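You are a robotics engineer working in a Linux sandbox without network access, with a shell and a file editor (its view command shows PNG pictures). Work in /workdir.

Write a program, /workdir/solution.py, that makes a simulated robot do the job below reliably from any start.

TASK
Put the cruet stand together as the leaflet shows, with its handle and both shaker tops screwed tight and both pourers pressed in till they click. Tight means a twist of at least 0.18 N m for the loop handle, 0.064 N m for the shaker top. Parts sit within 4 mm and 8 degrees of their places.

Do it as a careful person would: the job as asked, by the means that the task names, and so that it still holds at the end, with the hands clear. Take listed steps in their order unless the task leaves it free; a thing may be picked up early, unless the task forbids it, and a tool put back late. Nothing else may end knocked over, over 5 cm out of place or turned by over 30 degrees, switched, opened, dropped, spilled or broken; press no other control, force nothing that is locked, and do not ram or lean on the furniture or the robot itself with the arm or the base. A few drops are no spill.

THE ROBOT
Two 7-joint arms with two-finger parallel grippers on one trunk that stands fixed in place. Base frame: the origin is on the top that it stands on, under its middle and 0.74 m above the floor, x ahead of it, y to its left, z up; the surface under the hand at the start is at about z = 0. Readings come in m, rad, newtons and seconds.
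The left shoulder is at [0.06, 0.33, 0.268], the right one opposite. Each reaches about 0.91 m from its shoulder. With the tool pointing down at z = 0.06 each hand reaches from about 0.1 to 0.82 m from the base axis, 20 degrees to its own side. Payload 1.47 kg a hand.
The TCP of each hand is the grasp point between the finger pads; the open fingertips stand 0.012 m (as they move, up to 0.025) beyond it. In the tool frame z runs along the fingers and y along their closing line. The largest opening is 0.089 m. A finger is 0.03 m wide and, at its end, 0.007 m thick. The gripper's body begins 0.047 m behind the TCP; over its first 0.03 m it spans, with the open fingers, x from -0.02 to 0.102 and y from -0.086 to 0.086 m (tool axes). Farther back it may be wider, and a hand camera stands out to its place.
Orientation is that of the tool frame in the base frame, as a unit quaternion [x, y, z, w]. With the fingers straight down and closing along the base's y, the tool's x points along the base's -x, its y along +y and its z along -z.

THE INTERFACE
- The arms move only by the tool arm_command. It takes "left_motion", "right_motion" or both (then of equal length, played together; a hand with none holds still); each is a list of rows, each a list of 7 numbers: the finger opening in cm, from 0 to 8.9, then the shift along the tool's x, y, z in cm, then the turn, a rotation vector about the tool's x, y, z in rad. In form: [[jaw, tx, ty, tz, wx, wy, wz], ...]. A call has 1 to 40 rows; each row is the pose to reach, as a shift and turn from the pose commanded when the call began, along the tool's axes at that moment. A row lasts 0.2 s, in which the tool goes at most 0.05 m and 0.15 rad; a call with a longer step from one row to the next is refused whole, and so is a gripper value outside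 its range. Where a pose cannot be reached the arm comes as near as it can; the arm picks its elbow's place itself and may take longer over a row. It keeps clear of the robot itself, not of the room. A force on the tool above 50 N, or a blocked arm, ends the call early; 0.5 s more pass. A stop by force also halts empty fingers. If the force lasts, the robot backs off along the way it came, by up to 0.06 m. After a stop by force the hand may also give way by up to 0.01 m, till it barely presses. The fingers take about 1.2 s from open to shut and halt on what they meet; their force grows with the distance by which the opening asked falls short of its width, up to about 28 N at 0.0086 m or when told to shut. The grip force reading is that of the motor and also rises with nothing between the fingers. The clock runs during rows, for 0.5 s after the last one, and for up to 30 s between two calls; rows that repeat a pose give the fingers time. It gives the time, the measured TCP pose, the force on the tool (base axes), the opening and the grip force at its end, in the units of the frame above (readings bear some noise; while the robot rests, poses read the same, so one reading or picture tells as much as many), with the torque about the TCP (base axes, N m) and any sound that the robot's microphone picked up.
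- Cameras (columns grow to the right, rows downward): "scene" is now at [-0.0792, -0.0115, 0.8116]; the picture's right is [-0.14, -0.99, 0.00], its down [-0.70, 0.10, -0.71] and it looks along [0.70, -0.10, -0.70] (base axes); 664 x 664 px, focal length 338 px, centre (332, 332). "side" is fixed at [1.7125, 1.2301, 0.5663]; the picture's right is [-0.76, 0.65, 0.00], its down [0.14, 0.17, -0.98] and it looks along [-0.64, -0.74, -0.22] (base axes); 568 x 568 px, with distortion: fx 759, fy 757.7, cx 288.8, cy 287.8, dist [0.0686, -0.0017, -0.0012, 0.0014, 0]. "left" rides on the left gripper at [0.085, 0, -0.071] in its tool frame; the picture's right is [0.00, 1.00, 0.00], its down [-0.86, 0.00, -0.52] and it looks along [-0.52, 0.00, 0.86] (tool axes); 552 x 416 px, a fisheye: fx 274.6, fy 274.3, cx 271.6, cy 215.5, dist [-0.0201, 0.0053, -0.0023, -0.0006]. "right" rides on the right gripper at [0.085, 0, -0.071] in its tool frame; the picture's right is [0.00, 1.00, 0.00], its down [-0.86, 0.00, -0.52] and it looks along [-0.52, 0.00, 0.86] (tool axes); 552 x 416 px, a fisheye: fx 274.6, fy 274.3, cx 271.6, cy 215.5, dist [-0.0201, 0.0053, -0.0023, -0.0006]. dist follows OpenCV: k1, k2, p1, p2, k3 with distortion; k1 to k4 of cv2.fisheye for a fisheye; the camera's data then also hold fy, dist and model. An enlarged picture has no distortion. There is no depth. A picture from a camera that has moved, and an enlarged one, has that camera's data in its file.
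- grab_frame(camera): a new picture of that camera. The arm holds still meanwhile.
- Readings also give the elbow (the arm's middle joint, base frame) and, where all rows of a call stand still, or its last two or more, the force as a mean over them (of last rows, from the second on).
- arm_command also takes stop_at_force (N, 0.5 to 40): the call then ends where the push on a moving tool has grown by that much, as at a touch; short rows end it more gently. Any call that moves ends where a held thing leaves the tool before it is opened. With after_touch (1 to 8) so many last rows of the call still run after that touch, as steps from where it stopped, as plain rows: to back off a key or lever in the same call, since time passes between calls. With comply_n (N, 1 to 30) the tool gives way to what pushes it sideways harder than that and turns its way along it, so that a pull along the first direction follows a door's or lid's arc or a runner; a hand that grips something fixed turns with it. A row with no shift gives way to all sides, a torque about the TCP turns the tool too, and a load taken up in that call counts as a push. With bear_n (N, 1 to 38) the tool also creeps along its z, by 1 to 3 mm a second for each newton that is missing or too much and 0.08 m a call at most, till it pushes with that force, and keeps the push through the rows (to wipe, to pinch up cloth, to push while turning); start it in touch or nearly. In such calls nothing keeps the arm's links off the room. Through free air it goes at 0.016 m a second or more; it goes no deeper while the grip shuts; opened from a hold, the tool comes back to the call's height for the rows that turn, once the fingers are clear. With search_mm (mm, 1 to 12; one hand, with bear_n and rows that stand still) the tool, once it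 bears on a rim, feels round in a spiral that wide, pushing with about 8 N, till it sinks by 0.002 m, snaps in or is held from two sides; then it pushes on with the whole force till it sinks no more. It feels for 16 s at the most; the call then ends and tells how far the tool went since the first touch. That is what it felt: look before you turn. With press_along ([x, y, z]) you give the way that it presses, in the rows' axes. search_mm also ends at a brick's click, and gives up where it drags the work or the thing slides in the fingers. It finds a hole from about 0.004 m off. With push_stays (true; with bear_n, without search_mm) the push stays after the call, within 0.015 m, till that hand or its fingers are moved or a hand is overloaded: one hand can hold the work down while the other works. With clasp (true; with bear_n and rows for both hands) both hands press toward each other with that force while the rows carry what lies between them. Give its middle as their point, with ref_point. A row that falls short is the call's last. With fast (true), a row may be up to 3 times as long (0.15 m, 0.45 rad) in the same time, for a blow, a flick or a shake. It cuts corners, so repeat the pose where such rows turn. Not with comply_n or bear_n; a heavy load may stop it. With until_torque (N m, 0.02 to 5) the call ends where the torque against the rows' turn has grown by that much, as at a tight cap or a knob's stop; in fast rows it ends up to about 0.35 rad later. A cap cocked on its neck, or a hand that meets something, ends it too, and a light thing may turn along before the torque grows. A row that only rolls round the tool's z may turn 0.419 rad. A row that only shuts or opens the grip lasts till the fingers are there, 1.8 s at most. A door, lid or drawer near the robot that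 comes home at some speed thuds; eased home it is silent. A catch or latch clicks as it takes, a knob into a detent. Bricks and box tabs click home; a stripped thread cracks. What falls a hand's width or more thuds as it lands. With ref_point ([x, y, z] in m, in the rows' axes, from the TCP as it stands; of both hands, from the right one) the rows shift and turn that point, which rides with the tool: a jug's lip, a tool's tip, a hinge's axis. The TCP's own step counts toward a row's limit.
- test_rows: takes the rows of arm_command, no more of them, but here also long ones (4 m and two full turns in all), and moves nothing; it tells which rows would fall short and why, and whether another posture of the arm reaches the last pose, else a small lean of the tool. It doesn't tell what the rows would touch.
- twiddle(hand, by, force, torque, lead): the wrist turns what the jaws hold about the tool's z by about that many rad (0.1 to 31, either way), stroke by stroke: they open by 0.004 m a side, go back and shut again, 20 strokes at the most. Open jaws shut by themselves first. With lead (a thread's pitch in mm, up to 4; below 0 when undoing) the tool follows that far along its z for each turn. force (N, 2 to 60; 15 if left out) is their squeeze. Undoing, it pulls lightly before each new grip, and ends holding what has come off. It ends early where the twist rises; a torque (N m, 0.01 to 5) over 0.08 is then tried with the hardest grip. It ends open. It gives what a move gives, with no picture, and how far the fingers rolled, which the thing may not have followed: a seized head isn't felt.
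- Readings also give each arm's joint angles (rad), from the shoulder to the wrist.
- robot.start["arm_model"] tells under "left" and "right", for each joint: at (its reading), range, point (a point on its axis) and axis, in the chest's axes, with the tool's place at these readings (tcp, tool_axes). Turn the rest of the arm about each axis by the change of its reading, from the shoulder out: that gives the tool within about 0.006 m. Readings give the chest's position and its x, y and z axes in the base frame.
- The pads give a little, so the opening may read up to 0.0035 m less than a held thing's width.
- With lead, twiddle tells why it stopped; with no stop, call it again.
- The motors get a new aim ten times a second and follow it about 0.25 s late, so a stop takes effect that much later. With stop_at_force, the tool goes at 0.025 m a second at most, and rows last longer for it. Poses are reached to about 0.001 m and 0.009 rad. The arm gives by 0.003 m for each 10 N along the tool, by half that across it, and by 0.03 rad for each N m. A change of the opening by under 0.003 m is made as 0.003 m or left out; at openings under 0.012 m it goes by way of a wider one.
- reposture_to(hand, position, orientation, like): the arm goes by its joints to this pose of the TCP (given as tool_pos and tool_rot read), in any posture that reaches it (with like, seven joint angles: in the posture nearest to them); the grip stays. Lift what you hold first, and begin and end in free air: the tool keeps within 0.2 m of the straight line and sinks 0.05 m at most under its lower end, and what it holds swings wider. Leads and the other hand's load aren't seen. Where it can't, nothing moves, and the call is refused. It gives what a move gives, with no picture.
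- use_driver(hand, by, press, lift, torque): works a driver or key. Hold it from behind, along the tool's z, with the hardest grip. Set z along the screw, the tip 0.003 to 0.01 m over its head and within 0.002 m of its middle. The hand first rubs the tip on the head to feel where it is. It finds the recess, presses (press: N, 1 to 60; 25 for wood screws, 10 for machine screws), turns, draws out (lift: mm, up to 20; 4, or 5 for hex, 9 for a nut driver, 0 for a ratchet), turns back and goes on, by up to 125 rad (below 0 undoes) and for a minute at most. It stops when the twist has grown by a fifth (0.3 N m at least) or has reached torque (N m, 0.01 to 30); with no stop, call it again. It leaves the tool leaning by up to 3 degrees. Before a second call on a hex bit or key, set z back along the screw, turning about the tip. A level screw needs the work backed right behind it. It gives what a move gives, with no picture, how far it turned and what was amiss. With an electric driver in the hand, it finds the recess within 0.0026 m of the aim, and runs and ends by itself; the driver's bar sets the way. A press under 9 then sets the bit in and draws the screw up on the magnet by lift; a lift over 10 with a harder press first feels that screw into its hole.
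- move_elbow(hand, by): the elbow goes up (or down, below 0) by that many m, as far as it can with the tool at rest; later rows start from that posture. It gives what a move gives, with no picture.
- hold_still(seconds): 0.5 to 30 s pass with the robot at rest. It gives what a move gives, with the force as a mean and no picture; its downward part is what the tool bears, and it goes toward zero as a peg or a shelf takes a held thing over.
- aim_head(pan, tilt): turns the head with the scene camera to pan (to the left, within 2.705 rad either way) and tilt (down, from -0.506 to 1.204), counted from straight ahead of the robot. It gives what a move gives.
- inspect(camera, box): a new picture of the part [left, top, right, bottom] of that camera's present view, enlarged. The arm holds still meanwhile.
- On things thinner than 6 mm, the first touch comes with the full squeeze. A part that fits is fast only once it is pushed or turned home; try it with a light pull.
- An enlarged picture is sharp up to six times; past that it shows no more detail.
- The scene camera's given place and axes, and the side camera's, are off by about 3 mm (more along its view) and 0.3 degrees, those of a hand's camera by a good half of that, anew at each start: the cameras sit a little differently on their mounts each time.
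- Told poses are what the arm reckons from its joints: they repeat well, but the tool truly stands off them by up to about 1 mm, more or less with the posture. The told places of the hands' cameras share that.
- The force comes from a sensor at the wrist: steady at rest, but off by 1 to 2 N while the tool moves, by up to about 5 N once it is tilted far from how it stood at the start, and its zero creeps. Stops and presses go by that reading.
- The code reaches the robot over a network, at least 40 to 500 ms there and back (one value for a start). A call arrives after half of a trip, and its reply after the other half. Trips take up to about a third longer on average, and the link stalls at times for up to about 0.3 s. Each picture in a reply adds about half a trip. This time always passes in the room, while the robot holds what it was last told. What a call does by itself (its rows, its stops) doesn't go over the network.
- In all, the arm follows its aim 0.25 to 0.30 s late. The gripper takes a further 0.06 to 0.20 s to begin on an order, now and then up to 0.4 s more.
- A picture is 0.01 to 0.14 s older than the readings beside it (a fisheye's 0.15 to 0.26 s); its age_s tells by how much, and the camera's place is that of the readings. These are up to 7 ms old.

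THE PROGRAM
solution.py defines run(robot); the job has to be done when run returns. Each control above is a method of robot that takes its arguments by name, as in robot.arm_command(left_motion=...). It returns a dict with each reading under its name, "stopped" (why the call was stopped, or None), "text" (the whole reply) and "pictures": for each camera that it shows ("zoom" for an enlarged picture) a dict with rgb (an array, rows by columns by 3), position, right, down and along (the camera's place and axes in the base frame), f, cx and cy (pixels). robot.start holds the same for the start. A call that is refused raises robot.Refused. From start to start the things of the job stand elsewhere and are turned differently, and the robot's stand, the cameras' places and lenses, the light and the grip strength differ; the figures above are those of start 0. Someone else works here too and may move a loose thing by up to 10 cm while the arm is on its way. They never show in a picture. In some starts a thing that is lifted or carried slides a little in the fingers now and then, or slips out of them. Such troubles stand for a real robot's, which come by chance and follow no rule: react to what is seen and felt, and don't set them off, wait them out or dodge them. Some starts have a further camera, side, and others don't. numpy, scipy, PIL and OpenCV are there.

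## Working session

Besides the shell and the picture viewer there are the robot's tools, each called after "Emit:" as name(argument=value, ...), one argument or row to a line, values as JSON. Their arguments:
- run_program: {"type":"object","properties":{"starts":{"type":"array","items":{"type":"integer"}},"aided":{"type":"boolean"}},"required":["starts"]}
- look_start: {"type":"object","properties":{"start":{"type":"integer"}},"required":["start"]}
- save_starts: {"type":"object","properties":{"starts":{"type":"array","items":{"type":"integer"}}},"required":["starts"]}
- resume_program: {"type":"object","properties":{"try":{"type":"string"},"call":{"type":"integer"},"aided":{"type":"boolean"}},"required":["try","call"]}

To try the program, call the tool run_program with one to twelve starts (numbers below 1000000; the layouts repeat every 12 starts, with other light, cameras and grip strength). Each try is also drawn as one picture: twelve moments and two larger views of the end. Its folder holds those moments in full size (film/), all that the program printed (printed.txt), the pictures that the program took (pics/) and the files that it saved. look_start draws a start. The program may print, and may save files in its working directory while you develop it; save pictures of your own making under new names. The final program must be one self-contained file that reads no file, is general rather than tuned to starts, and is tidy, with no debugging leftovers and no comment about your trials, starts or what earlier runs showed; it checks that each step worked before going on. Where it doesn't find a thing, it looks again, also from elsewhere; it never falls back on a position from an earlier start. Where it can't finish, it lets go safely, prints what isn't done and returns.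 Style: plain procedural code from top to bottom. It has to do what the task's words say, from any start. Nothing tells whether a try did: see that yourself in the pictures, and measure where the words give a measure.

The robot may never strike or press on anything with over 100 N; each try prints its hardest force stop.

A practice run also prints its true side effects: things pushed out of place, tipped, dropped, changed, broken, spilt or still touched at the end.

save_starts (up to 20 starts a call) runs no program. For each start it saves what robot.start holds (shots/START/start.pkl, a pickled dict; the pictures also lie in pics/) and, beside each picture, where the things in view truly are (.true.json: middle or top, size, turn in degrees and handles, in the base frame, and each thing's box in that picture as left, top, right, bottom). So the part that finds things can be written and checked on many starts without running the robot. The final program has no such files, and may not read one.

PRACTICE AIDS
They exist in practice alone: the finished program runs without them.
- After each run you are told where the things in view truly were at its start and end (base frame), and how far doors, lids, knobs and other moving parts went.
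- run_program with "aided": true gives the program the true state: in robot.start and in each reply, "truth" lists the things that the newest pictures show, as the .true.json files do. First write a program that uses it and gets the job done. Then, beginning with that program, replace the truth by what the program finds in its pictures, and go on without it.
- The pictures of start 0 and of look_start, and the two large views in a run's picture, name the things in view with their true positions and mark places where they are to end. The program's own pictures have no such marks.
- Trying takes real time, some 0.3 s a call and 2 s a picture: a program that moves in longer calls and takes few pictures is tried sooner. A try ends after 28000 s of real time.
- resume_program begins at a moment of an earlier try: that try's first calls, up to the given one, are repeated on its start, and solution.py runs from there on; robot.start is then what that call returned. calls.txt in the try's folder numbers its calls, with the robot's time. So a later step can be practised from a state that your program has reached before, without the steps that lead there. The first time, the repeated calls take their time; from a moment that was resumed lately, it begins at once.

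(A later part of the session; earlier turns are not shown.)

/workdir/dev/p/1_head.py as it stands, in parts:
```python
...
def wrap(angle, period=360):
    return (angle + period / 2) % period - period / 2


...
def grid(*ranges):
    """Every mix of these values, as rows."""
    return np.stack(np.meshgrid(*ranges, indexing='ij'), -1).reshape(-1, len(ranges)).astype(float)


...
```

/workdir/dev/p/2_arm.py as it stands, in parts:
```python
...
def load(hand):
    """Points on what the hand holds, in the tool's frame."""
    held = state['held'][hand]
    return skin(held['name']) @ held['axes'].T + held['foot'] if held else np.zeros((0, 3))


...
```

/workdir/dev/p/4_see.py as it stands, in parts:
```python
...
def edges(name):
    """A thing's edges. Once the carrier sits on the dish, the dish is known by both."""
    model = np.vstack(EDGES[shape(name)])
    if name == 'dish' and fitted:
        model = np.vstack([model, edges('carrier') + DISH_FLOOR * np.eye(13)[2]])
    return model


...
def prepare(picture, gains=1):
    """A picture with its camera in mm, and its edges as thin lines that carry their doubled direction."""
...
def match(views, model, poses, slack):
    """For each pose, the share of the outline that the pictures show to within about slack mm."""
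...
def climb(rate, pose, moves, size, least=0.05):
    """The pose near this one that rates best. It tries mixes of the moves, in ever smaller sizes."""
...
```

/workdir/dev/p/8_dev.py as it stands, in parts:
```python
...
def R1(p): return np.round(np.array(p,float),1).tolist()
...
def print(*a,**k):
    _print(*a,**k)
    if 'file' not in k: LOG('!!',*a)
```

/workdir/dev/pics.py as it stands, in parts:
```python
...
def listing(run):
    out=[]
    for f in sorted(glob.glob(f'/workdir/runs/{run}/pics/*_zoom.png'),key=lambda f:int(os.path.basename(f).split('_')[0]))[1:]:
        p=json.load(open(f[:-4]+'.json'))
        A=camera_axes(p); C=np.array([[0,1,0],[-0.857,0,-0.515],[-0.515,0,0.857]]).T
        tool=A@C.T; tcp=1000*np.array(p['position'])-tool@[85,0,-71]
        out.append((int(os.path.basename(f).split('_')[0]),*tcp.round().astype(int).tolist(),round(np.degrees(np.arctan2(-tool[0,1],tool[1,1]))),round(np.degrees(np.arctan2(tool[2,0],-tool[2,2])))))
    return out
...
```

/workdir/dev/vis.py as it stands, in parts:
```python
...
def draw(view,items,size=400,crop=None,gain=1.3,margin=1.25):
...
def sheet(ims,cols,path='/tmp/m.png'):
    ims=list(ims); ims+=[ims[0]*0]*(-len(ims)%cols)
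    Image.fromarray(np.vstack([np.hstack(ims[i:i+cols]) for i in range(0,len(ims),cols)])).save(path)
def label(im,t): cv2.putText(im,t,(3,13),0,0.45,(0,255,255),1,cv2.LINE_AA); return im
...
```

```bash
cd /workdir; cat dev/p/1_head.py; sed -n 1,130p runs/078_start182/calls.txt | cut -c1-110
```

```text
"""Puts the cruet stand together in the leaflet's order.

Lengths are in mm and angles in degrees, in the robot's base frame. A hand's pose
is [x, y, z, yaw, pitch]: with pitch > 0 the wrist leans toward the azimuth yaw,
and the hand's camera is on the far side of the fingers. A thing's pose is
[x, y, z, yaw, tilt] of the middle of its foot; its axis leans by tilt toward yaw.
"""
import cv2
import numpy as np
from scipy.spatial import cKDTree
from scipy.spatial.transform import Rotation

HANDS = ('left', 'right')
PARTS = ('dish', 'carrier', 'oil', 'vinegar', 'holder', 'salt', 'pepper', 'handle',
         'top 1', 'top 2', 'pourer 1', 'pourer 2')
SHAPE = {'oil': 'cruet', 'vinegar': 'cruet', 'salt': 'shaker', 'pepper': 'shaker'}
TRAY_FLOOR, TRAY_RIM, DISH_FLOOR = 4.0, 18.0, 6.0
TRAY_HALF = np.array([162.5, 132.5])
BLACK = np.float32(14)  # a picture's values scale with the light as if black lay this far under zero

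# Outlines of the round things, as (radius, height) from the foot up.
PROFILE = {
    'dish': [(82, 0), (82, 12)],
    'cruet': [(21, 0), (21, 68), (10.5, 96), (10.5, 110)],
    'shaker': [(16, 0), (16, 50), (12, 50), (12, 61)],
    'holder': [(14, 0), (14, 52), (11, 52), (11, 68)],
    'top': [(16, 0), (16, 13.5), (10, 17), (3, 18)],
    'pourer': [(6.8, 0), (7, 12), (12, 12), (12, 24), (4, 27), (2.3, 54)],
    'handle': [(8, 0), (8, 48)],
    'socket': [(11.5, 0), (11.5, 12)],
}
# The carrier's rings, as (x, y, outer radius) from its sleeve.
RINGS = {'holder': (0, -51.2, 18), 'salt': (-47.2, -26.2, 20), 'pepper': (47.2, -26.2, 20),
         'oil': (-36.3, 29.9, 25), 'vinegar': (36.3, 29.9, 25)}
# What each part sits on, how far over that thing's foot it is set, and how far it sinks past the rim to get there.
SEATS = {'carrier': ('dish', 6, 82), 'handle': ('dish', 78, 10), **dict.fromkeys(RINGS, ('dish', 6, 33)),
         'top 1': ('salt', 56, 5), 'top 2': ('pepper', 56, 5), 'pourer 1': ('vinegar', 99, 11), 'pourer 2': ('oil', 99, 11)}
# How far a thing can slide down in the fingers and still be held.
SLIDE = {**dict.fromkeys(PARTS, 16), 'dish': 22, 'carrier': 22, 'handle': 40}

state = {}  # the robot, its last reply, and what each hand holds and was last told
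things = {}  # name -> pose, as last seen
fitted = []  # the parts that sit on the dish


def shape(name):
    """The kind of body that a name such as 'salt' or 'top 2' stands for."""
    word = name.split()[0]
    return SHAPE.get(word, word)


def turn(yaw, tilt):
    """Rotation matrices: tilt about y, then yaw about z."""
    yaw, tilt = np.broadcast_arrays(np.radians(yaw), np.radians(tilt))
    c, s, up, out = np.cos(yaw), np.sin(yaw), np.cos(tilt), np.sin(tilt)
    return np.stack([c * up, -s, c * out, s * up, c, s * out, -out, 0 * c, up], -1).reshape(c.shape + (3, 3))


def tool_axes(pose):
    pose = np.asarray(pose, float)
    return turn(pose[..., 3], pose[..., 4] + 180)


def heading(yaw):
    a = np.radians(yaw)
    return np.stack([np.cos(a), np.sin(a), 0 * a], -1)


def wrap(angle, period=360):
    return (angle + period / 2) % period - period / 2


def raised(pose, by):
    return np.asarray(pose, float) + [0, 0, by, 0, 0]


def line(a, b, step):
    """Points from a to b, both included, no farther apart than step."""
    a, b = np.asarray(a, float), np.asarray(b, float)
    return np.linspace(a, b, int(np.ceil(np.linalg.norm(b - a) / step)) + 1)


def grid(*ranges):
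    """Every mix of these values, as rows."""
    return np.stack(np.meshgrid(*ranges, indexing='ij'), -1).reshape(-1, len(ranges)).astype(float)


def circle(radius, z, x=0.0, y=0.0, step=4.0):
    count = max(6, int(2 * np.pi * radius / step))
    return heading(np.arange(count) * 360 / count) * radius + [x, y, z]


def frame(half, z):
    """The corners of a rectangle, with the first one once more at the end."""
    return np.array([[x * half[0], y * half[1], z] for x, y in ((-1, -1), (1, -1), (1, 1), (-1, 1), (-1, -1))], float)


def skin(name):
    """Points on a thing's surface, in its own frame."""
    kind = shape(name)
    outline = PROFILE.get(kind, [])
    parts = [circle(r, z) for a, b in zip(outline, outline[1:]) for r, z in line(a, b, 6)]
    if kind == 'dish':
        parts += [circle(5, z) for z in range(10, 89, 6)]
    if kind == 'carrier':
        parts += [circle(12, z) for z in range(2, 69, 6)]
        parts += [circle(r, z, x, y) for x, y, r in RINGS.values() for z in (0, 33)]
    if kind == 'handle':
        parts += [circle(r, x)[:, ::-1] + [0, 0, 71.5] for r, x in ((24.5, 0), (21, -4), (21, 4))]
    if kind == 'tray':
        rims = frame(TRAY_HALF, TRAY_RIM), frame(TRAY_HALF - 5, TRAY_RIM)
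        parts += [line(a, b, 4) for corners in rims for a, b in zip(corners, corners[1:])]
    if kind == 'leaflet':
        parts += [line((97, y, 0), (-53, y, 265), 12) for y in range(-210, 211, 12)]
    return np.vstack(parts)


def placed(points, pose):
    return points @ turn(pose[3], pose[4]).T + pose[:3]


def seat_pose(name):
    base, height, _ = SEATS[name]
    x, y, _ = RINGS.get(name, (0, 0, 0))
    return np.array([*placed(np.array([x, y, height]), things[base]), things[base][3] + 117 * (name == 'handle'), 0])


def seated(name):
    return name in SEATS and things[name][4] < 5 and np.linalg.norm(things[name][:3] - seat_pose(name)[:3]) < 9


def obstacles(*but):
    clouds = [placed(skin(n), p) for n, p in things.items() if n not in but]
    return np.vstack([np.zeros((1, 3)), state['cloth'], *clouds])


def floor(places):
    """The height of what lies flat at these places: the table, a tray or the dish."""
    places = np.asarray(places, float)[..., :2]
    height = np.zeros(places.shape[:-1])
    for name, pose in things.items():
        local = (places - pose[:2]) @ turn(pose[3], 0)[:2, :2]
        if shape(name) == 'tray':
            height = np.where((np.abs(local) < TRAY_HALF).all(-1), TRAY_FLOOR, height)
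        if name == 'dish':
            height = np.where(np.linalg.norm(local, axis=-1) < 80, DISH_FLOOR, height)
    return height
1 1.3 s aim_head
2 1.4 s inspect
3 7.6 s arm_command
4 8.7 s arm_command
5 9.7 s reposture_to
6 15.4 s arm_command
7 15.4 s inspect
8 15.7 s inspect
9 15.9 s inspect
10 16.1 s inspect
11 18.4 s arm_command
12 18.5 s inspect
13 18.7 s inspect
14 18.9 s inspect
15 19.1 s inspect
16 21.7 s arm_command
17 21.8 s inspect
18 22.0 s inspect
19 22.2 s inspect
20 22.4 s inspect
21 23.7 s arm_command
22 24.9 s reposture_to
23 28.0 s arm_command
24 28.1 s inspect
25 28.3 s inspect
26 28.5 s inspect
27 28.8 s inspect
28 30.0 s arm_command
29 31.4 s reposture_to
30 33.7 s arm_command
31 33.8 s inspect
32 34.0 s inspect
33 34.2 s inspect
34 34.4 s inspect
35 37.0 s arm_command
36 37.1 s inspect
37 37.4 s inspect
38 37.5 s inspect
39 37.8 s inspect
40 68.8 s arm_command
41 70.4 s reposture_to
42 74.0 s arm_command
43 74.0 s inspect
44 75.2 s arm_command
45 75.3 s inspect
46 76.5 s arm_command
47 78.8 s arm_command
48 80.6 s arm_command
49 82.0 s arm_command
50 83.1 s arm_command
51 84.9 s arm_command
52 86.8 s arm_command
53 88.8 s arm_command
54 89.9 s arm_command
55 93.0 s arm_command
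56 94.6 s arm_command
57 96.3 s arm_command
58 96.4 s inspect
59 98.2 s arm_command
60 99.5 s reposture_to
61 102.6 s arm_command
62 103.7 s arm_command
63 105.2 s reposture_to
64 111.7 s arm_command
65 111.8 s inspect
66 116.0 s arm_command
67 116.0 s inspect
68 120.2 s arm_command
69 120.3 s inspect
70 122.2 s arm_command
71 123.4 s reposture_to
72 127.8 s arm_command
73 128.9 s arm_command
74 130.3 s reposture_to
75 134.8 s arm_command
76 134.9 s inspect
77 136.7 s arm_command
78 138.1 s reposture_to
79 142.0 s arm_command
80 142.1 s inspect
81 146.2 s arm_command
82 146.3 s inspect
83 149.7 s arm_command
84 151.0 s arm_command
85 152.4 s reposture_to
86 157.0 s arm_command
87 158.2 s arm_command
88 159.5 s reposture_to
89 162.5 s arm_command
90 162.6 s inspect
91 162.8 s inspect
92 163.0 s inspect
93 163.2 s inspect
94 164.4 s arm_command
95 165.9 s reposture_to
96 168.0 s arm_command
97 168.1 s inspect
98 168.3 s inspect
99 168.5 s inspect
100 168.7 s inspect
101 171.2 s arm_command
102 171.3 s inspect
103 171.5 s inspect
104 171.7 s inspect
105 171.9 s inspect
106 175.2 s arm_command
107 175.2 s inspect
108 175.4 s inspect
109 175.7 s inspect
110 175.9 s inspect
111 177.1 s arm_command
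112 178.3 s reposture_to
113 180.4 s arm_command
114 180.5 s inspect
115 180.7 s inspect
116 180.9 s inspect
117 181.1 s inspect
118 183.8 s arm_command
119 183.9 s inspect
120 184.1 s inspect
121 184.3 s inspect
122 184.5 s inspect
123 187.6 s arm_command
124 189.1 s reposture_to
125 193.6 s arm_command
126 193.7 s inspect
127 195.5 s arm_command
128 196.8 s reposture_to
129 200.7 s arm_command
130 200.8 s inspect
```

```bash
cd /workdir; cat dev/p/2_arm.py | sed -n 1,110p; ls runs/078_start182/pics | sed -n 1,400p | tr '\n' ' ' | cut -c1-3000; cat runs/078_start182/pics/077_zoom.json
```

```text
# ---------------------------------------------------------------- arms

def call(control, **args):
    reply = getattr(state['robot'], control)(**args)
    if 'left_tool_pos' in reply:
        state['reply'] = reply
    state['snapped'] |= 'heard: snap' in reply['text']
    return reply


def reading(hand, what):
    return np.array(state['reply'][f'{hand}_{what}'], float)


def measured(hand):
    """The TCP's place and the tool's axes as they read now."""
    return reading(hand, 'tool_pos') * 1000, Rotation.from_quat(reading(hand, 'tool_rot')).as_matrix()


def width(hand):
    return reading(hand, 'gripper_width') * 1000


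def camera_axes(picture):
    return np.array([picture[axis] for axis in ('right', 'down', 'along')]).T


def white_balance(rgb):
    """The gains that make the gripper's body, which shows at the foot of a hand camera's picture, grey."""
    rows, columns = rgb.shape[:2]
    body = np.median(rgb[-rows // 12:, columns // 3:-columns // 3], axis=(0, 1)) + BLACK
    return (body.prod() ** (1 / 3) / body).astype(np.float32)


def shoulder(hand):
    return state['model'][hand]['points'][0]


def middle_yaw(hand, place):
    """The yaw at which the last joint is in the middle of its range."""
    d = np.asarray(place, float)[..., :2] - shoulder(hand)[:2]
    return np.degrees(np.arctan2(d[..., 1], d[..., 0])) + (180 if hand == 'left' else -180)


def within_wrist(hand, poses):
    """The same poses, with their yaw counted as the wrist can take it."""
    poses = np.array(poses, float)
    middle = middle_yaw(hand, poses)
    poses[..., 3] = middle + wrap(poses[..., 3] - middle)
    return poses


def actual(hand):
    """The hand's pose as it reads now."""
    place, axes = measured(hand)
    yaw = np.degrees(np.arctan2(-axes[0, 1], axes[1, 1]))
    near = state['pose'][hand][3]
    pitch = np.degrees(np.arctan2(axes[2, 0], -axes[2, 2]))
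    return np.array([*place, near + wrap(yaw - near), pitch])


def begin(robot):
    things.clear()
    fitted.clear()
    state.update(robot=robot, reply=robot.start, model={}, lens={}, pose={}, aim={}, jaw={}, held={},
                 failed=[], doubts=[], loose=None, fallen={}, turned=0.0, sunk=0.0, cloth=np.zeros((0, 3)), snapped=False)
    chest = np.array(robot.start['chest position']) * 1000
    chest_axes = np.array(robot.start['chest axes']).T
    for hand in HANDS:
        arm = robot.start['arm_model'][hand]
        axes = np.array(arm['axis']) @ chest_axes.T
        state['model'][hand] = dict(
            at=np.array(arm['at']), limits=np.array(arm['range']).T,
            points=np.array(arm['point']) * 1000 @ chest_axes.T + chest,
            axes=axes / np.linalg.norm(axes, axis=1, keepdims=True),
            tcp=chest_axes @ arm['tcp'] * 1000 + chest,
            tool=Rotation.from_matrix(chest_axes @ np.array(arm['tool_axes']).T).as_matrix())
        roll = np.degrees(reading(hand, 'joint angles')[6]) * (1 if hand == 'left' else -1)
        state['pose'][hand] = np.array([0, 0, 0, middle_yaw(hand, measured(hand)[0]) + roll, 0])
        state['pose'][hand] = actual(hand)
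        state['aim'][hand] = tcp, tool = measured(hand)
        state['jaw'][hand] = min(89.0, width(hand))
        state['held'][hand] = None
        picture = robot.start['pictures'][hand]
        state['lens'][hand] = dict(
            eye=(1000 * np.array(picture['position']) - tcp) @ tool, axes=tool.T @ camera_axes(picture), f=picture['f'],
            centre=np.array([picture['cx'], picture['cy']]), size=np.array(picture['rgb'].shape[1::-1]),
            gains=white_balance(picture['rgb']))


def forward(hand, joints):
    """For rows of joint angles: the TCP, the tool's axes, and each joint's point and axis."""
    arm = state['model'][hand]
    spin, shift = np.tile(np.eye(3), (len(joints), 1, 1)), np.zeros((len(joints), 3))
    points, axes = [], []
    for j, angle in enumerate((joints - arm['at']).T[..., None, None]):
        points.append(spin @ arm['points'][j] + shift)
        axes.append(spin @ arm['axes'][j])
        skew = np.cross(np.eye(3), arm['axes'][j])
        spin = spin @ (np.eye(3) + np.sin(angle) * skew + (1 - np.cos(angle)) * skew @ skew)
        shift = points[j] - spin @ arm['points'][j]
    return spin @ arm['tcp'] + shift, spin @ arm['tool'], np.stack(points, 1), np.stack(axes, 1)


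def follow(hand, joints, poses, rounds):
    """The joint angles that take the arm on to these poses by the least motion, and how far it falls short."""
    low, high = state['model'][hand]['limits']
    wanted = tool_axes(poses)
000_left.json 000_left.png 000_right.json 000_right.png 000_scene.json 000_scene.png 000_side.json 000_side.png 002_zoom.json 002_zoom.png 009_zoom.json 009_zoom.png 010_zoom.json 010_zoom.png 011_zoom.json 011_zoom.png 012_zoom.json 012_zoom.png 014_zoom.json 014_zoom.png 015_zoom.json 015_zoom.png 016_zoom.json 016_zoom.png 017_zoom.json 017_zoom.png 020_zoom.json 020_zoom.png 021_zoom.json 021_zoom.png 022_zoom.json 022_zoom.png 023_zoom.json 023_zoom.png 028_zoom.json 028_zoom.png 029_zoom.json 029_zoom.png 030_zoom.json 030_zoom.png 031_zoom.json 031_zoom.png 036_zoom.json 036_zoom.png 037_zoom.json 037_zoom.png 038_zoom.json 038_zoom.png 039_zoom.json 039_zoom.png 041_zoom.json 041_zoom.png 042_zoom.json 042_zoom.png 043_zoom.json 043_zoom.png 044_zoom.json 044_zoom.png 050_zoom.json 050_zoom.png 052_zoom.json 052_zoom.png 068_zoom.json 068_zoom.png 078_zoom.json 078_zoom.png 080_zoom.json 080_zoom.png 083_zoom.json 083_zoom.png 092_zoom.json 092_zoom.png 097_zoom.json 097_zoom.png 099_zoom.json 099_zoom.png 109_zoom.json 109_zoom.png 110_zoom.json 110_zoom.png 111_zoom.json 111_zoom.png 112_zoom.json 112_zoom.png 117_zoom.json 117_zoom.png 118_zoom.json 118_zoom.png 119_zoom.json 119_zoom.png 120_zoom.json 120_zoom.png 122_zoom.json 122_zoom.png 123_zoom.json 123_zoom.png 124_zoom.json 124_zoom.png 125_zoom.json 125_zoom.png 127_zoom.json 127_zoom.png 128_zoom.json 128_zoom.png 129_zoom.json 129_zoom.png 130_zoom.json 130_zoom.png 135_zoom.json 135_zoom.png 136_zoom.json 136_zoom.png 137_zoom.json 137_zoom.png 138_zoom.json 138_zoom.png 140_zoom.json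 140_zoom.png 141_zoom.json 141_zoom.png 142_zoom.json 142_zoom.png 143_zoom.json 143_zoom.png 148_zoom.json 148_zoom.png 153_zoom.json 153_zoom.png 155_zoom.json 155_zoom.png 164_zoom.json 164_zoom.png 165_zoom.json 165_zoom.png 166_zoom.json 166_zoom.png 167_zoom.json 167_zoom.png 171_zoom.json 171_zoom.png 172_zoom.json 172_zoom.png 174_zoom.json 174_zoom.png 175_zoom.json 175_zoom.png 177_zoom.json 177_zoom.png 178_zoom.json 178_zoom.png 179_zoom.json 179_zoom.png 180_zoom.json 180_zoom.png 182_zoom.json 182_zoom.png 183_zoom.json 183_zoom.png 184_zoom.json 184_zoom.png 185_zoom.json 185_zoom.png 187_zoom.json 187_zoom.png 188_zoom.json 188_zoom.png 189_zoom.json 189_zoom.png 190_zoom.json 190_zoom.png 193_zoom.json 193_zoom.png 194_zoom.json 194_zoom.png 195_zoom.json 195_zoom.png 196_zoom.json 196_zoom.png 198_zoom.json 198_zoom.png 203_zoom.json 203_zoom.png 205_zoom.json 205_zoom.png 214_zoom.json 214_zoom.png 215_zoom.json 215_zoom.png 216_zoom.json 216_zoom.png 217_zoom.json 217_zoom.png 221_zoom.json 221_zoom.png 222_zoom.json 222_zoom.png 223_zoom.json 223_zoom.png 224_zoom.json 224_zoom.png 227_zoom.json 227_zoom.png 228_zoom.json 228_zoom.png 229_zoom.json 229_zoom.png 230_zoom.json 230_zoom.png 232_zoom.json 232_zoom.png 233_zoom.json 233_zoom.png 234_zoom.json 234_zoom.png 235_zoom.json 235_zoom.png 239_zoom.json 239_zoom.png 240_zoom.json 240_zoom.png 241_zoom.json 241_zoom.pngcat: runs/078_start182/pics/077_zoom.json: No such file or directory
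```

```bash
cd /workdir; ls dev; cat dev/pics.py; sed -n 1,97p dev/p/8_dev.py
```

```text
acc.py
armchk.py
armfit.py
brief.sh
build.sh
cal.pkl
cal.py
dv.py
exp_arm.py
exp_arm2.py
false.py
geo.py
hrel.py
kin.py
leaf.pkl
leantest.py
lib0.py
lib1.py
lint.py
log.sh
mem.py
mis.sh
mkresume.py
mont.py
off.py
offl.py
old
old10
old11
old2
old3
old4
old5
old6
old7
old8
old9
p
pics.py
reg.py
reg2.py
replay.py
sol_048.py
sol_057.py
sol_062.py
sol_067.py
sol_071.py
sol_073.py
sol_075.py
sol_076.py
sol_078.py
sub.py
trays.py
tw.py
vis.py
"""lists the hand poses of an unaided run's close pictures (surveys collapsed)"""
import sys
exec(open('/workdir/dev/dv.py').read())
def listing(run):
    out=[]
    for f in sorted(glob.glob(f'/workdir/runs/{run}/pics/*_zoom.png'),key=lambda f:int(os.path.basename(f).split('_')[0]))[1:]:
        p=json.load(open(f[:-4]+'.json'))
        A=camera_axes(p); C=np.array([[0,1,0],[-0.857,0,-0.515],[-0.515,0,0.857]]).T
        tool=A@C.T; tcp=1000*np.array(p['position'])-tool@[85,0,-71]
        out.append((int(os.path.basename(f).split('_')[0]),*tcp.round().astype(int).tolist(),round(np.degrees(np.arctan2(-tool[0,1],tool[1,1]))),round(np.degrees(np.arctan2(tool[2,0],-tool[2,2])))))
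    return out
if __name__=='__main__':
    import json
    for run in sys.argv[1:]:
        L=listing(run); print(run)
        for i,r in enumerate(L):
            if r[3]>300 and i>24 and L[i-1][3]<300: print('  before survey',r[0],L[i-3:i]); j=i+24; print('   after',L[j:j+3])


# ---- development logger
import sys, re, pickle, time, traceback
NAMES={'cruet stand dish':'dish','ring carrier':'carrier','oil cruet':'oil','vinegar cruet':'vinegar','salt shaker':'salt','pepper shaker':'pepper','toothpick holder':'holder','loop handle':'handle','pourer':'pourer','shaker top':'top'}
DEV=dict(n=0,calls=0,truth=[],pic=None,views=[])
def LOG(*a):
    with open('log.txt','a') as f: print(*a,file=f)
def R1(p): return np.round(np.array(p,float),1).tolist()
def true_poses(truth):
    out=[]
    for t in truth:
        n=NAMES.get(t['name'])
        if not n: continue
        c=np.array(t['centre'])*1000; L=t['size'][2]*1000
        p=np.array([*(c-turn(t['yaw'],t['tilt'])@[0,0,L/2]),t['yaw'],t['tilt']])
        if t['tilt']<10: p=np.array([c[0],c[1],t['foot_top_z'][0]*1000,t['yaw'],t['tilt']])
        if n=='handle' and t['tilt']<10: p[3]+=90
        if n=='carrier': p[:3]+=turn(t['yaw'],0)@[0,8.55,0]
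        out.append((n,p,c))
    return out
def versus(name,pose,truth):
    k=name.split()[0]; lying=pose[4]>45; half={'pourer':27,'top':9,'salt':30.5,'pepper':30.5,'holder':34,'handle':48,'oil':55,'vinegar':55}.get(k,0)
    c=pose[:3]+turn(pose[3],pose[4])[:,2]*half*lying
    cand=[((c-(cc if lying else p[:3])),p) for n,p,cc in true_poses(truth) if n==k]
    if not cand: return ''
    d,p=min(cand,key=lambda a:np.linalg.norm(a[0])); return f'ERR {R1(d)} true yaw {p[3]:.0f} tilt {p[4]:.0f}'
def pack(pic): return {k:(cv2.imencode('.png',v)[1] if k=='rgb' else v) for k,v in pic.items()}
def stash(tag,**more):
    DEV['n']+=1
    pickle.dump(dict(things={k:v.copy() for k,v in things.items()},fitted=list(fitted),state={k:v for k,v in state.items() if k not in('robot','reply')},
        reply={k:v for k,v in state['reply'].items() if k!='pictures'},calls=DEV['calls'],**more),open(f'{tag}{DEV["n"]:03d}.pkl','wb'))
    return DEV['n']
_call=call
def call(control,**args):
    r=_call(control,**args); DEV['calls']+=1
    if control=='inspect':
        DEV['truth']=r.get('truth',[]); DEV['pic']=r['pictures']['zoom']; DEV['views']=DEV['views'][-23:]+[dict(pic=DEV['pic'],truth=DEV['truth'],hand=args['camera'])]
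    if control in('arm_command','reposture_to'):
        h=args.get('hand') or ('left' if 'left_motion' in args else 'right')
        extra=[l for l in r['text'].split('\n') if not re.match(r'(time|left|right|chest|head|truth)',l)]
        extra=[re.sub(r'; the commanded pose.*','',e).replace('the force on the tool changed by as much as was asked','TOUCH').replace('the torque grew by the amount asked','TORQUE') for e in extra]
        f=sys._getframe(1); names=[]
        while f and len(names)<3:
            if f.f_code.co_name not in('send','move','glide'): names.append(f.f_code.co_name)
            f=f.f_back
        p=actual(h); p[3]=wrap(p[3])
        LOG(f"#{DEV['calls']} {r['time']:.0f} {'<'.join(names[:2])} {h[0]} {R1(p)} F{r[h+'_ft_force']} T{r[h+'_ft_torque'][2]} w{r[h+'_gripper_width']*1000:.1f}",np.round(r[h+'_joint angles'],2).tolist(),*[e[:400] for e in extra])
    return r
_locate=locate
def locate(view,name,pose,cover):
    pose,rate=_locate(view,name,pose,cover)
    n=stash('k',pic=pack(DEV['pic']),name=name,truth=DEV['truth'],eye=view['eye'],axes=view['axes'],found=(pose,rate),cover=cover.astype(np.float16))
    LOG(f'   LOOK k{n:03d} {name} {R1(pose)} rate {rate:.2f} moved {np.linalg.norm(pose[:2]-things[name][:2]):.1f}',versus(name,pose,DEV['truth']))
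    return pose,rate
_check_hold=check_hold
def check_hold(hand):
    held=state['held'][hand]; before=held['foot'].copy(); _check_hold(hand); view=DEV['view']; pose,rate=DEV['climb']; name=held['name']; tcp,tool=measured(hand)
    n=stash('k',pic=pack(DEV['pic']),name=name,truth=DEV['truth'],eye=view['eye'],axes=view['axes'],found=(pose,rate),cover=fingers(hand).astype(np.float16))
    LOG(f'   INHAND k{n:03d} {name} shift',R1((pose[:3]-tcp-tool@before)@turn(actual(hand)[3],0)),f'rate {rate:.2f}',versus(name,pose,DEV['truth']))
_climb=climb
def climb(*a,**k):
    DEV['climb']=_climb(*a,**k); return DEV['climb']
_photo=photo
def photo(hand,place,size):
    view=_photo(hand,place,size); DEV['views'][-1].update(eye=view['eye'],axes=view['axes']); DEV['view']=view; return view
_identify=identify
def identify(views):
    t=time.process_time(); n=stash('s',views=[dict(v,pic=pack(v['pic'])) for v in DEV['views']]); missing=_identify(views)
    truth=[t_ for v in DEV['views'] for t_ in v['truth']]
    LOG(f'   SURVEY s{n:03d} missing {missing} {time.process_time()-t:.0f} s')
    for k,p in things.items(): LOG('      ',k,R1(p),versus(k,p,truth))
    return missing
_search=search
def search(views,name):
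    pose,rate=_search(views,name); LOG(f'      search {name} {rate:.2f}'); return pose,rate
_best=best
def best(hand,poses,opening,points):
    p,g=_best(hand,poses,opening,points)
    if sys._getframe(1).f_code.co_name=='grasp': LOG('   GRASP',hand,R1(p),'gap',round(g,1),'opening',opening)
    return p,g
_lower=lower
def lower(hand,goal,clear,force=5):
    s=_lower(hand,goal,clear,force); LOG('   LOWER short',round(s,1),'aside',R1((actual(hand)-goal)[:3]@turn(goal[3],0))[:2]); return s
_feel=feel_for_seat
def feel_for_seat(hand,goal,sunk,force):
    c=DEV['calls']; _feel(hand,goal,sunk,force)
    if DEV['calls']>c: LOG('   FEEL calls',DEV['calls']-c,R1((actual(hand)-goal)[:3]@turn(goal[3],0)))
_attempt=attempt
def attempt(step,*args):
    n=stash('a'); LOG(f'== STEP {step.__name__} {args} a{n:03d} after call {DEV["calls"]}'); ok=_attempt(step,*args)
    if step.__name__=='calibrate': LOG('   CAL',R1(state['lens'][args[0]]['eye']))
    return ok
_print=print
def print(*a,**k):
    _print(*a,**k)
    if 'file' not in k: LOG('!!',*a)
```

```bash
cd /workdir; cat dev/dv.py; python3 - <<'E'
exec(open('/workdir/dev/pics.py').read().split("if __name__")[0])
import json
L=listing('078_start182')
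for r in L:
    if r[3]<300: print(r)
E
cat runs/078_start182/pics/092_zoom.json
```

```text
import os
os.environ.setdefault('PARTS','1_head 2_arm 3_move 4_see 5_find 6_task')
exec(open('/workdir/dev/vis.py').read())
src=open('/workdir/dev/p/8_dev.py').read()
exec(src[src.index('def R1'):src.index('def pack')])
def unpack(pic):
    pic=dict(pic); pic['rgb']=cv2.imdecode(pic['rgb'],1); return pic
def restore(path):
    k=pickle.load(open(glob.glob(path)[0],'rb')); things.clear(); things.update(k['things']); fitted[:]=k['fitted']; state.clear(); state.update(k['state']); state['fallen']=state.get('fallen') if isinstance(state.get('fallen'),dict) else {}; state['reply']=k['reply']
    for h in HANDS: state['lens'][h]['gains']=white_balance(cv2.imread(os.path.dirname(glob.glob(path)[0])+f'/pics/000_{h}.png')[...,::-1])
    return k
def sviews(k):
    V=[prepare(unpack(v['pic']),state['lens'][v['hand']]['gains']) for v in k['views']]
    for v,s in zip(V,k['views']):
        v.update({a:s[a] for a in('eye','axes') if a in s})
        L=state['lens'][s['hand']]; tool=v['axes']@L['axes'].T; tcp=v['eye']-tool@L['eye']
        if 'eye' in s: blank([v],hand_skin(hand_boxes(width(s['hand'])+4)[:2],6)@tool.T+tcp)
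    return V,[t for v in k['views'] for t in v['truth']]
def kview(k):
    v=prepare(unpack(k['pic'])); v.update({a:k[a] for a in('eye','axes') if a in k}); return v
def bestviews(V,p,n=2):
    ok=[v for v in V if all(20<a<v['rgb'].shape[0]-20 for a in project(v,np.array(p[:3],float)))]
    return sorted(ok,key=lambda v:np.linalg.norm(v['eye']-p[:3]))[:n]
def show(run,ns,size=330,cols=3,margin=1.9):
    ims=[]
    for n in ns:
        k=restore(f'/workdir/runs/{run}/k{n:03d}.pkl'); v=kview(k); p,r=k['found']
        m=in_sight(v,edges(k['name']),p,k['cover'].astype(float))
        ims.append(label(draw(v,[(m,p)],size,margin=margin,gain=1.1),f"k{n} {k['name']} {r:.2f}"))
    sheet(ims,cols)
(50, 639, -127, 135, 180, 0)
(52, 638, -127, 130, 180, 0)
(68, 501, -99, 136, -170, 0)
(78, 500, -102, 149, 26, 0)
(80, 497, -100, 150, 135, 0)
(83, 499, -99, 150, -114, 0)
(92, 499, -99, 150, 98, 0)
(97, 498, -100, 150, -152, 0)
(99, 500, -100, 150, -42, 0)
(148, 500, -101, 150, 98, 0)
(153, 499, -100, 150, -152, 0)
(155, 501, -101, 150, -43, 0)
(198, 500, -101, 149, 98, 0)
(203, 499, -100, 150, -152, 0)
(205, 501, -101, 150, -43, 0)
(252, 500, -101, 150, 97, 0)
(256, 498, -100, 151, -153, 0)
(259, 501, -101, 150, -43, 0)
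(301, 500, -100, 149, 98, 0)
(303, 499, -100, 151, -153, 0)
(307, 500, -100, 150, -42, 0)
(354, 500, -101, 150, 98, 0)
(358, 498, -101, 150, -152, 0)
(362, 501, -100, 150, -43, 0)
(406, 500, -101, 150, 98, 0)
(410, 498, -100, 150, -153, 0)
(412, 501, -101, 150, -42, 0)
(458, 501, -101, 150, 98, 0)
(462, 499, -101, 150, -153, 0)
(465, 501, -100, 150, -43, 0)
(510, 499, -101, 150, 98, 0)
(514, 498, -100, 150, -153, 0)
(519, 501, -101, 150, -42, 0)
(562, 499, -101, 150, 98, 0)
(566, 498, -101, 150, -153, 0)
(568, 501, -100, 150, -43, 0)
(614, 499, -101, 150, 97, 0)
(618, 499, -100, 150, -152, 0)
(622, 501, -100, 150, -43, 0)
(665, 500, -100, 149, 97, 0)
(669, 498, -100, 151, -152, 0)
(673, 501, -102, 150, -42, 0)
{"position": [0.5103, -0.1833, 0.2208], "right": [-0.9908, -0.1351, 0.0032], "down": [-0.1142, 0.8499, 0.5144], "along": [-0.0723, 0.5093, -0.8576], "f": 485.7, "cx": 280.2, "cy": 386.9, "age_s": 0.197}
```

```bash
cd /workdir; cat dev/vis.py; cat > dev/calrep.py <<'E'
"""replays the three calibration pictures of an unaided run"""
import sys, json
exec(open('/workdir/dev/dv.py').read())
def loadpic(run,n):
    f=f'/workdir/runs/{run}/pics/{n:03d}_zoom'
    p=json.load(open(f+'.json')); p['rgb']=cv2.imread(f+'.png')[...,::-1].copy(); return p
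if __name__=='__main__':
    run=sys.argv[1]; guess=np.array([float(sys.argv[2]),float(sys.argv[3]),0,0,0]); ims=[]
    for n in map(int,sys.argv[4:]):
        v=prepare(loadpic(run,n))
        sh=np.arange(-8,9,2); poses=guess+grid(sh,sh,[0],[0],[0]); r=match([v],edges('dish'),poses,1.2)
        p0,r0=climb(lambda P,s:match([v],edges('dish'),P,max(s,0.4)),poses[np.argmax(r)],np.eye(5)[:2],1,0.1)
        p,r=climb(lambda P,s:match([v],edges('dish'),P,s),p0,np.eye(5)[:3],2)
        print(n,R1(p0[:3]),round(r0,2),R1(p[:3]),round(r,2))
        ims.append(label(draw(v,[(edges('dish'),p)],520,margin=1.2,gain=1.0),f'{n}'))
    sheet(ims,3)
E
python3 dev/calrep.py 078_start182 499 -100 78 80 83 92 97 99 148 153 155
```

```text
import pickle,types,numpy as np,json,glob,cv2,time,sys
from PIL import Image
np.set_printoptions(precision=2,suppress=True,linewidth=220)
import os
for f in os.environ.get('PARTS','1_head 2_arm 3_move 4_see').split(): exec(compile(open(f'/workdir/dev/p/{f}.py').read(),f,'exec'))
def loadpic(path):
    c=json.load(open(path.replace('.png','.json'))); c['rgb']=np.array(Image.open(path).convert('RGB')); return c
def loadk(path):
    k=pickle.load(open(path,'rb')); k['pic']['rgb']=cv2.imdecode(k['pic']['rgb'],1); return k
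def draw(view,items,size=400,crop=None,gain=1.3,margin=1.25):
    pts=[outline(view,m,np.array([p],float)) for m,p in items]
    U=np.concatenate([o[0][0][o[3][0]>0] for o in pts]); V=np.concatenate([o[1][0][o[3][0]>0] for o in pts])
    if crop is None and len(U): crop=((U.min()+U.max())/2,(V.min()+V.max())/2,max(np.ptp(U),np.ptp(V))*margin/2+3)
    if crop is None: crop=(view['cx'],view['cy'],view['cx'])
    k=size/2/crop[2]; M=np.array([[k,0,size/2-k*crop[0]],[0,k,size/2-k*crop[1]]])
    im=np.clip(cv2.warpAffine(view['rgb'].astype(np.float32),M,(size,size),flags=cv2.INTER_CUBIC)*gain,0,255).astype(np.uint8)
    for u,v in zip(U,V): cv2.circle(im,(int(16*(k*u+M[0,2])),int(16*(k*v+M[1,2]))),16,(255,0,255),-1,cv2.LINE_AA,4)
    return im
def sheet(ims,cols,path='/tmp/m.png'):
    ims=list(ims); ims+=[ims[0]*0]*(-len(ims)%cols)
    Image.fromarray(np.vstack([np.hstack(ims[i:i+cols]) for i in range(0,len(ims),cols)])).save(path)
def label(im,t): cv2.putText(im,t,(3,13),0,0.45,(0,255,255),1,cv2.LINE_AA); return im
NAMES={'cruet stand dish':'dish','ring carrier':'carrier','oil cruet':'oil','vinegar cruet':'vinegar','salt shaker':'salt','pepper shaker':'pepper','toothpick holder':'holder','loop handle':'handle','pourer':'pourer','shaker top':'top'}
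def true_poses(truth):
    out=[]
    for t in truth:
        n=NAMES.get(t['name'])
        if not n: continue
        c=np.array(t['centre'])*1000; L=t['size'][2]*1000
        p=np.array([*(c-turn(t['yaw'],t['tilt'])@[0,0,L/2]),t['yaw'],t['tilt']])
        if t['tilt']<10: p=np.array([c[0],c[1],t['foot_top_z'][0]*1000,t['yaw'],0])
        if n=='handle' and t['tilt']<10: p[3]+=90
        if n=='carrier': p[:3]+=turn(t['yaw'],0)@[0,8.55,0]
        if not any(n==m and np.linalg.norm(c-d)<12 for m,_,d in out): out.append((n,p,c))
    return out
78 [498.0, -98.2, 0.0] 0.44 [497.9, -99.6, 2.3] 0.79
80 [497.5, -98.8, 0.0] 0.49 [497.4, -100.9, 2.9] 0.84
83 [497.8, -103.5, 0.0] 0.5 [498.6, -100.6, 3.0] 0.8
92 [497.2, -98.9, 0.0] 0.44 [496.2, -98.5, -1.9] 0.48
97 [500.2, -100.5, 0.0] 0.41 [500.1, -100.6, 2.0] 0.68
99 [501.1, -99.1, 0.0] 0.46 [499.5, -98.7, 1.8] 0.77
148 [498.2, -100.0, 0.0] 0.46 [497.9, -97.1, -1.9] 0.48
153 [500.5, -100.6, 0.0] 0.41 [500.4, -100.6, 2.1] 0.69
155 [501.5, -99.5, 0.0] 0.46 [499.9, -98.6, 1.8] 0.76
```

View /tmp/m.png

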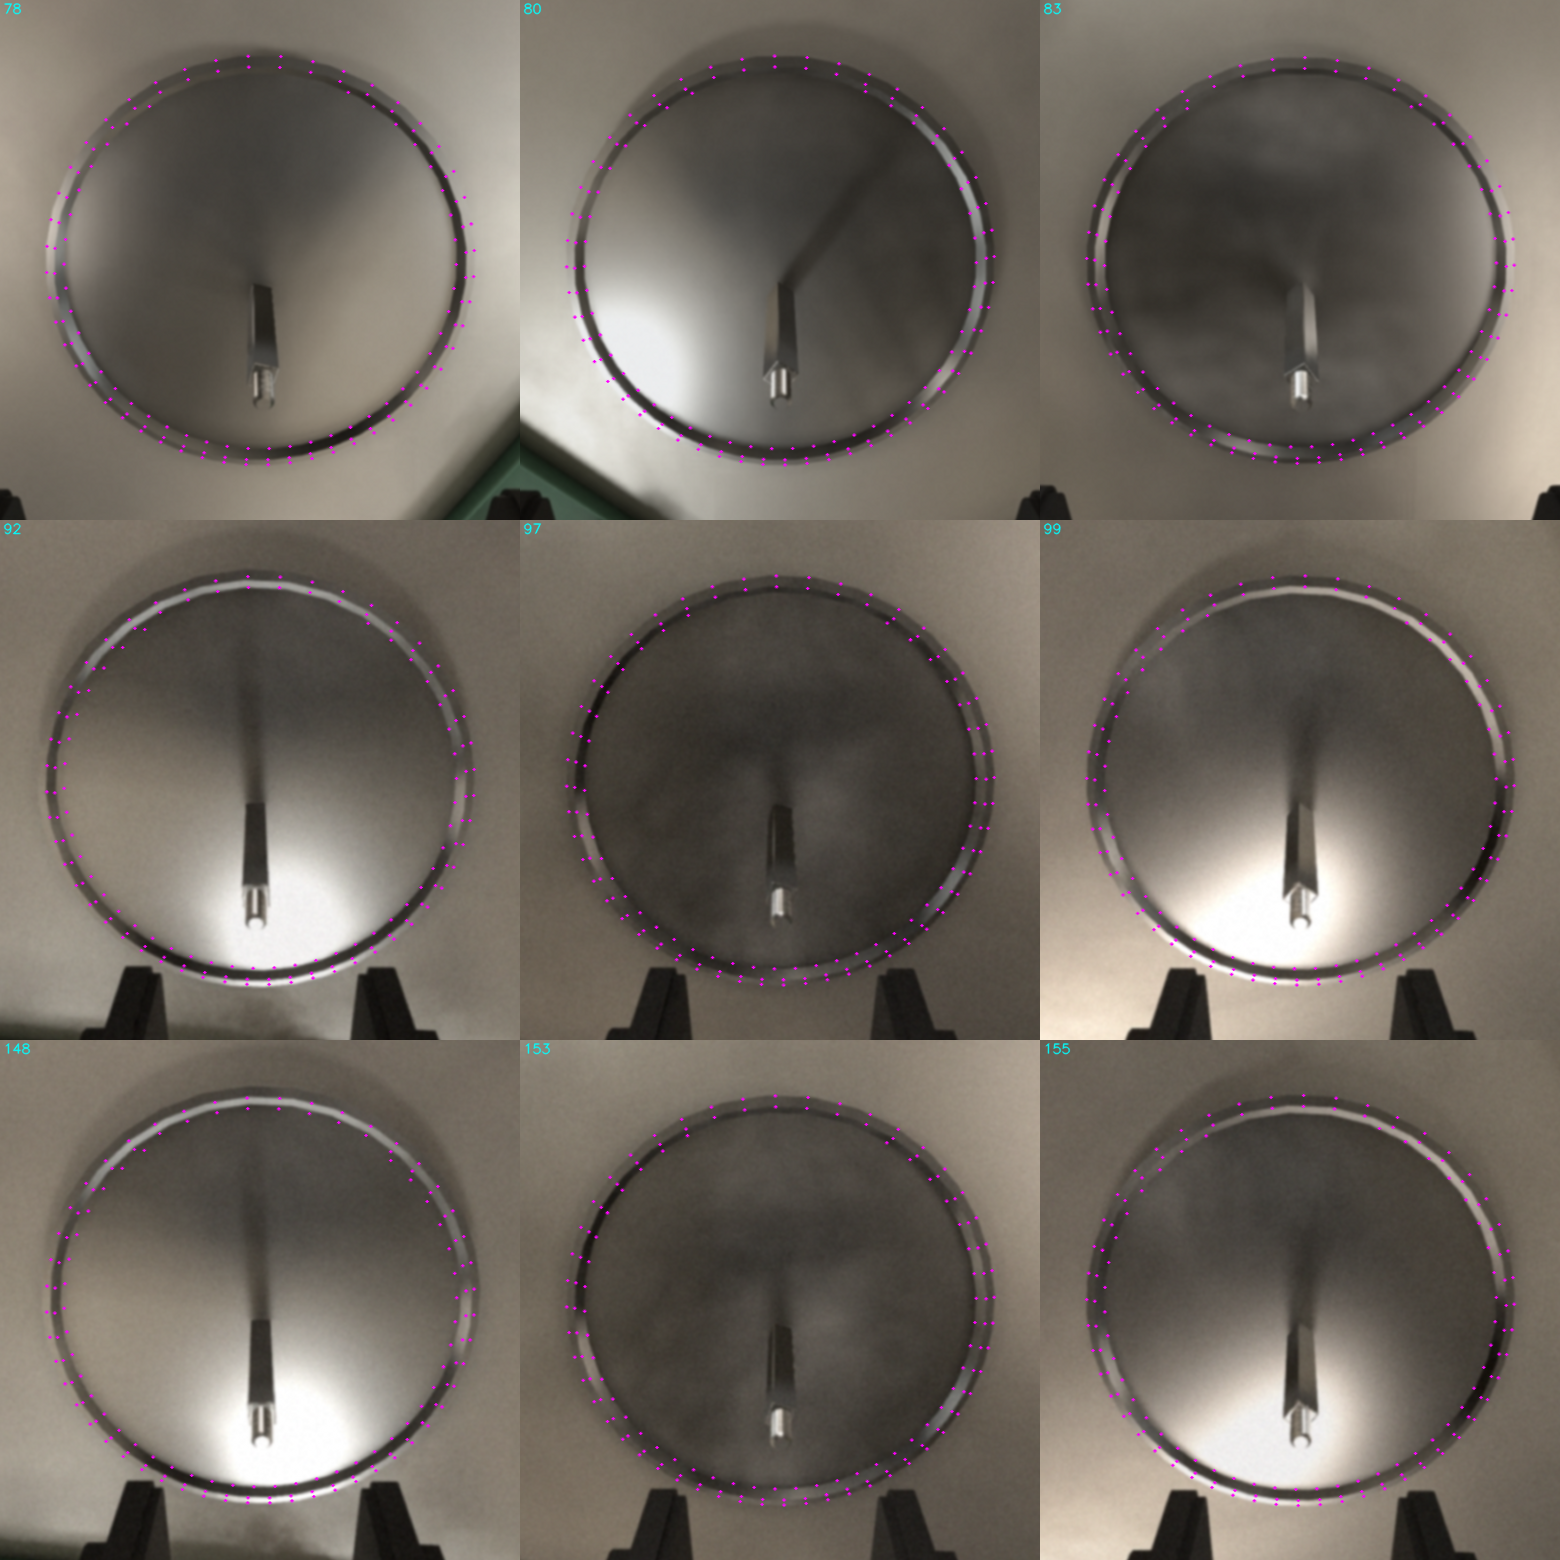

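```bash
cd /workdir; cat > dev/calall.py <<'E'
import sys, json
exec(open('/workdir/dev/pics.py').read().split("if __name__")[0])
from multiprocessing import Pool
cv2.setNumThreads(1)
def one(run):
    try: L=listing(run)
    except Exception as e: return f'{run} {e}'
    idx=[i for i,r in enumerate(L) if 147<=r[3]<=153 and abs(r[5])<=1]
    trip=[]
    i=0
    while i+2<len(idx) and len(trip)<2:
        a,b,c=[L[j] for j in idx[i:i+3]]
        if idx[i+2]-idx[i]==2 and abs(wrap(b[4]-a[4]-110))<4 and abs(wrap(c[4]-b[4]-110))<4: trip.append((a,b,c)); i+=3
        else: i+=1
    out=[]
    for t in trip:
        res={}
        V=[prepare(loadpic(f'/workdir/runs/{run}/pics/{r[0]:03d}_zoom.png')) for r in t]
        for mode in('old','new'):
            terms,places,rates=[],[],[]
            for r,v in zip(t,V):
                M=edges('dish'); guess=np.array([r[1],r[2],0,0,0.])
                sh=np.arange(-8,9,2); poses=guess+grid(sh,sh,[0],[0],[0]); rr=match([v],M,poses,1.2)
                p0,r0=climb(lambda P,s:match([v],M,P,max(s,0.4)),poses[np.argmax(rr)],np.eye(5)[:2],1,0.1)
                if mode=='old': p,q=climb(lambda P,s:match([v],M,P,s),p0,np.eye(5)[:3],2)
                else:
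                    poses=p0+grid(*[np.arange(-6,7)]*3,[0],[0])
                    p,q=climb(lambda P,s:match([v],M,P,s),poses[np.argmax(match([v],M,poses,0.6))],np.eye(5)[:3],0.5)
                C=np.array([[0,1,0],[-0.857,0,-0.515],[-0.515,0,0.857]]).T; tool=v['axes']@C.T
                places+=list(p[:3]); terms+=list(np.hstack([np.eye(3)[:,:2],-tool])); rates.append(q)
            fit=np.linalg.lstsq(terms,places,rcond=None)[0]
            res[mode]=(np.abs(terms@fit-places).max(),fit[2:],min(rates))
        out.append((run,res))
    return out
if __name__=='__main__':
    runs=[os.path.basename(d) for d in sorted(glob.glob('/workdir/runs/0[67]*_start*')) if len(glob.glob(d+'/pics/*_zoom.png'))>30]
    print(len(runs))
    with Pool(os.cpu_count()) as P: R=[x for o in P.map(one,runs) if not isinstance(o,str) for x in o]
    print(len(R))
    for m in('old','new'):
        a=np.array([[r[m][0],r[m][2]] for _,r in R]); print(m,'resid pct',np.percentile(a[:,0],[50,90,99,100]),'min rate',np.percentile(a[:,1],[0,1,10,50]))
    for run,r in R:
        if r['old'][0]>0.9 or r['new'][0]>0.9 or np.abs(r['old'][1]-r['new'][1]).max()>0.3 or r['new'][2]<0.6: print(run,*[f"{m} {r[m][0]:.2f} {R1(r[m][1])} {r[m][2]:.2f}" for m in r])
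    print('cal range',np.array([r['new'][1] for _,r in R]).min(0),np.array([r['new'][1] for _,r in R]).max(0))
E
nproc; time python3 dev/calall.py
```

```text
2
70
140
old resid pct [0.24 0.44 1.74 2.42] min rate [0.48 0.59 0.74 0.78]
new resid pct [0.23 0.42 0.62 0.75] min rate [0.68 0.69 0.74 0.78]
073_start164 old 2.38 [0.1, -1.3, 0.7] 0.53 new 0.21 [-1.0, -1.0, 1.9] 0.81
078_start182 old 2.42 [0.7, -1.1, 0.7] 0.48 new 0.18 [-0.4, -1.1, 1.8] 0.68
cal range [-3.55 -2.79 -3.19] [2.85 3.18 4.96]
real	0m36.114s
user	0m56.264s
sys	0m3.726s
```

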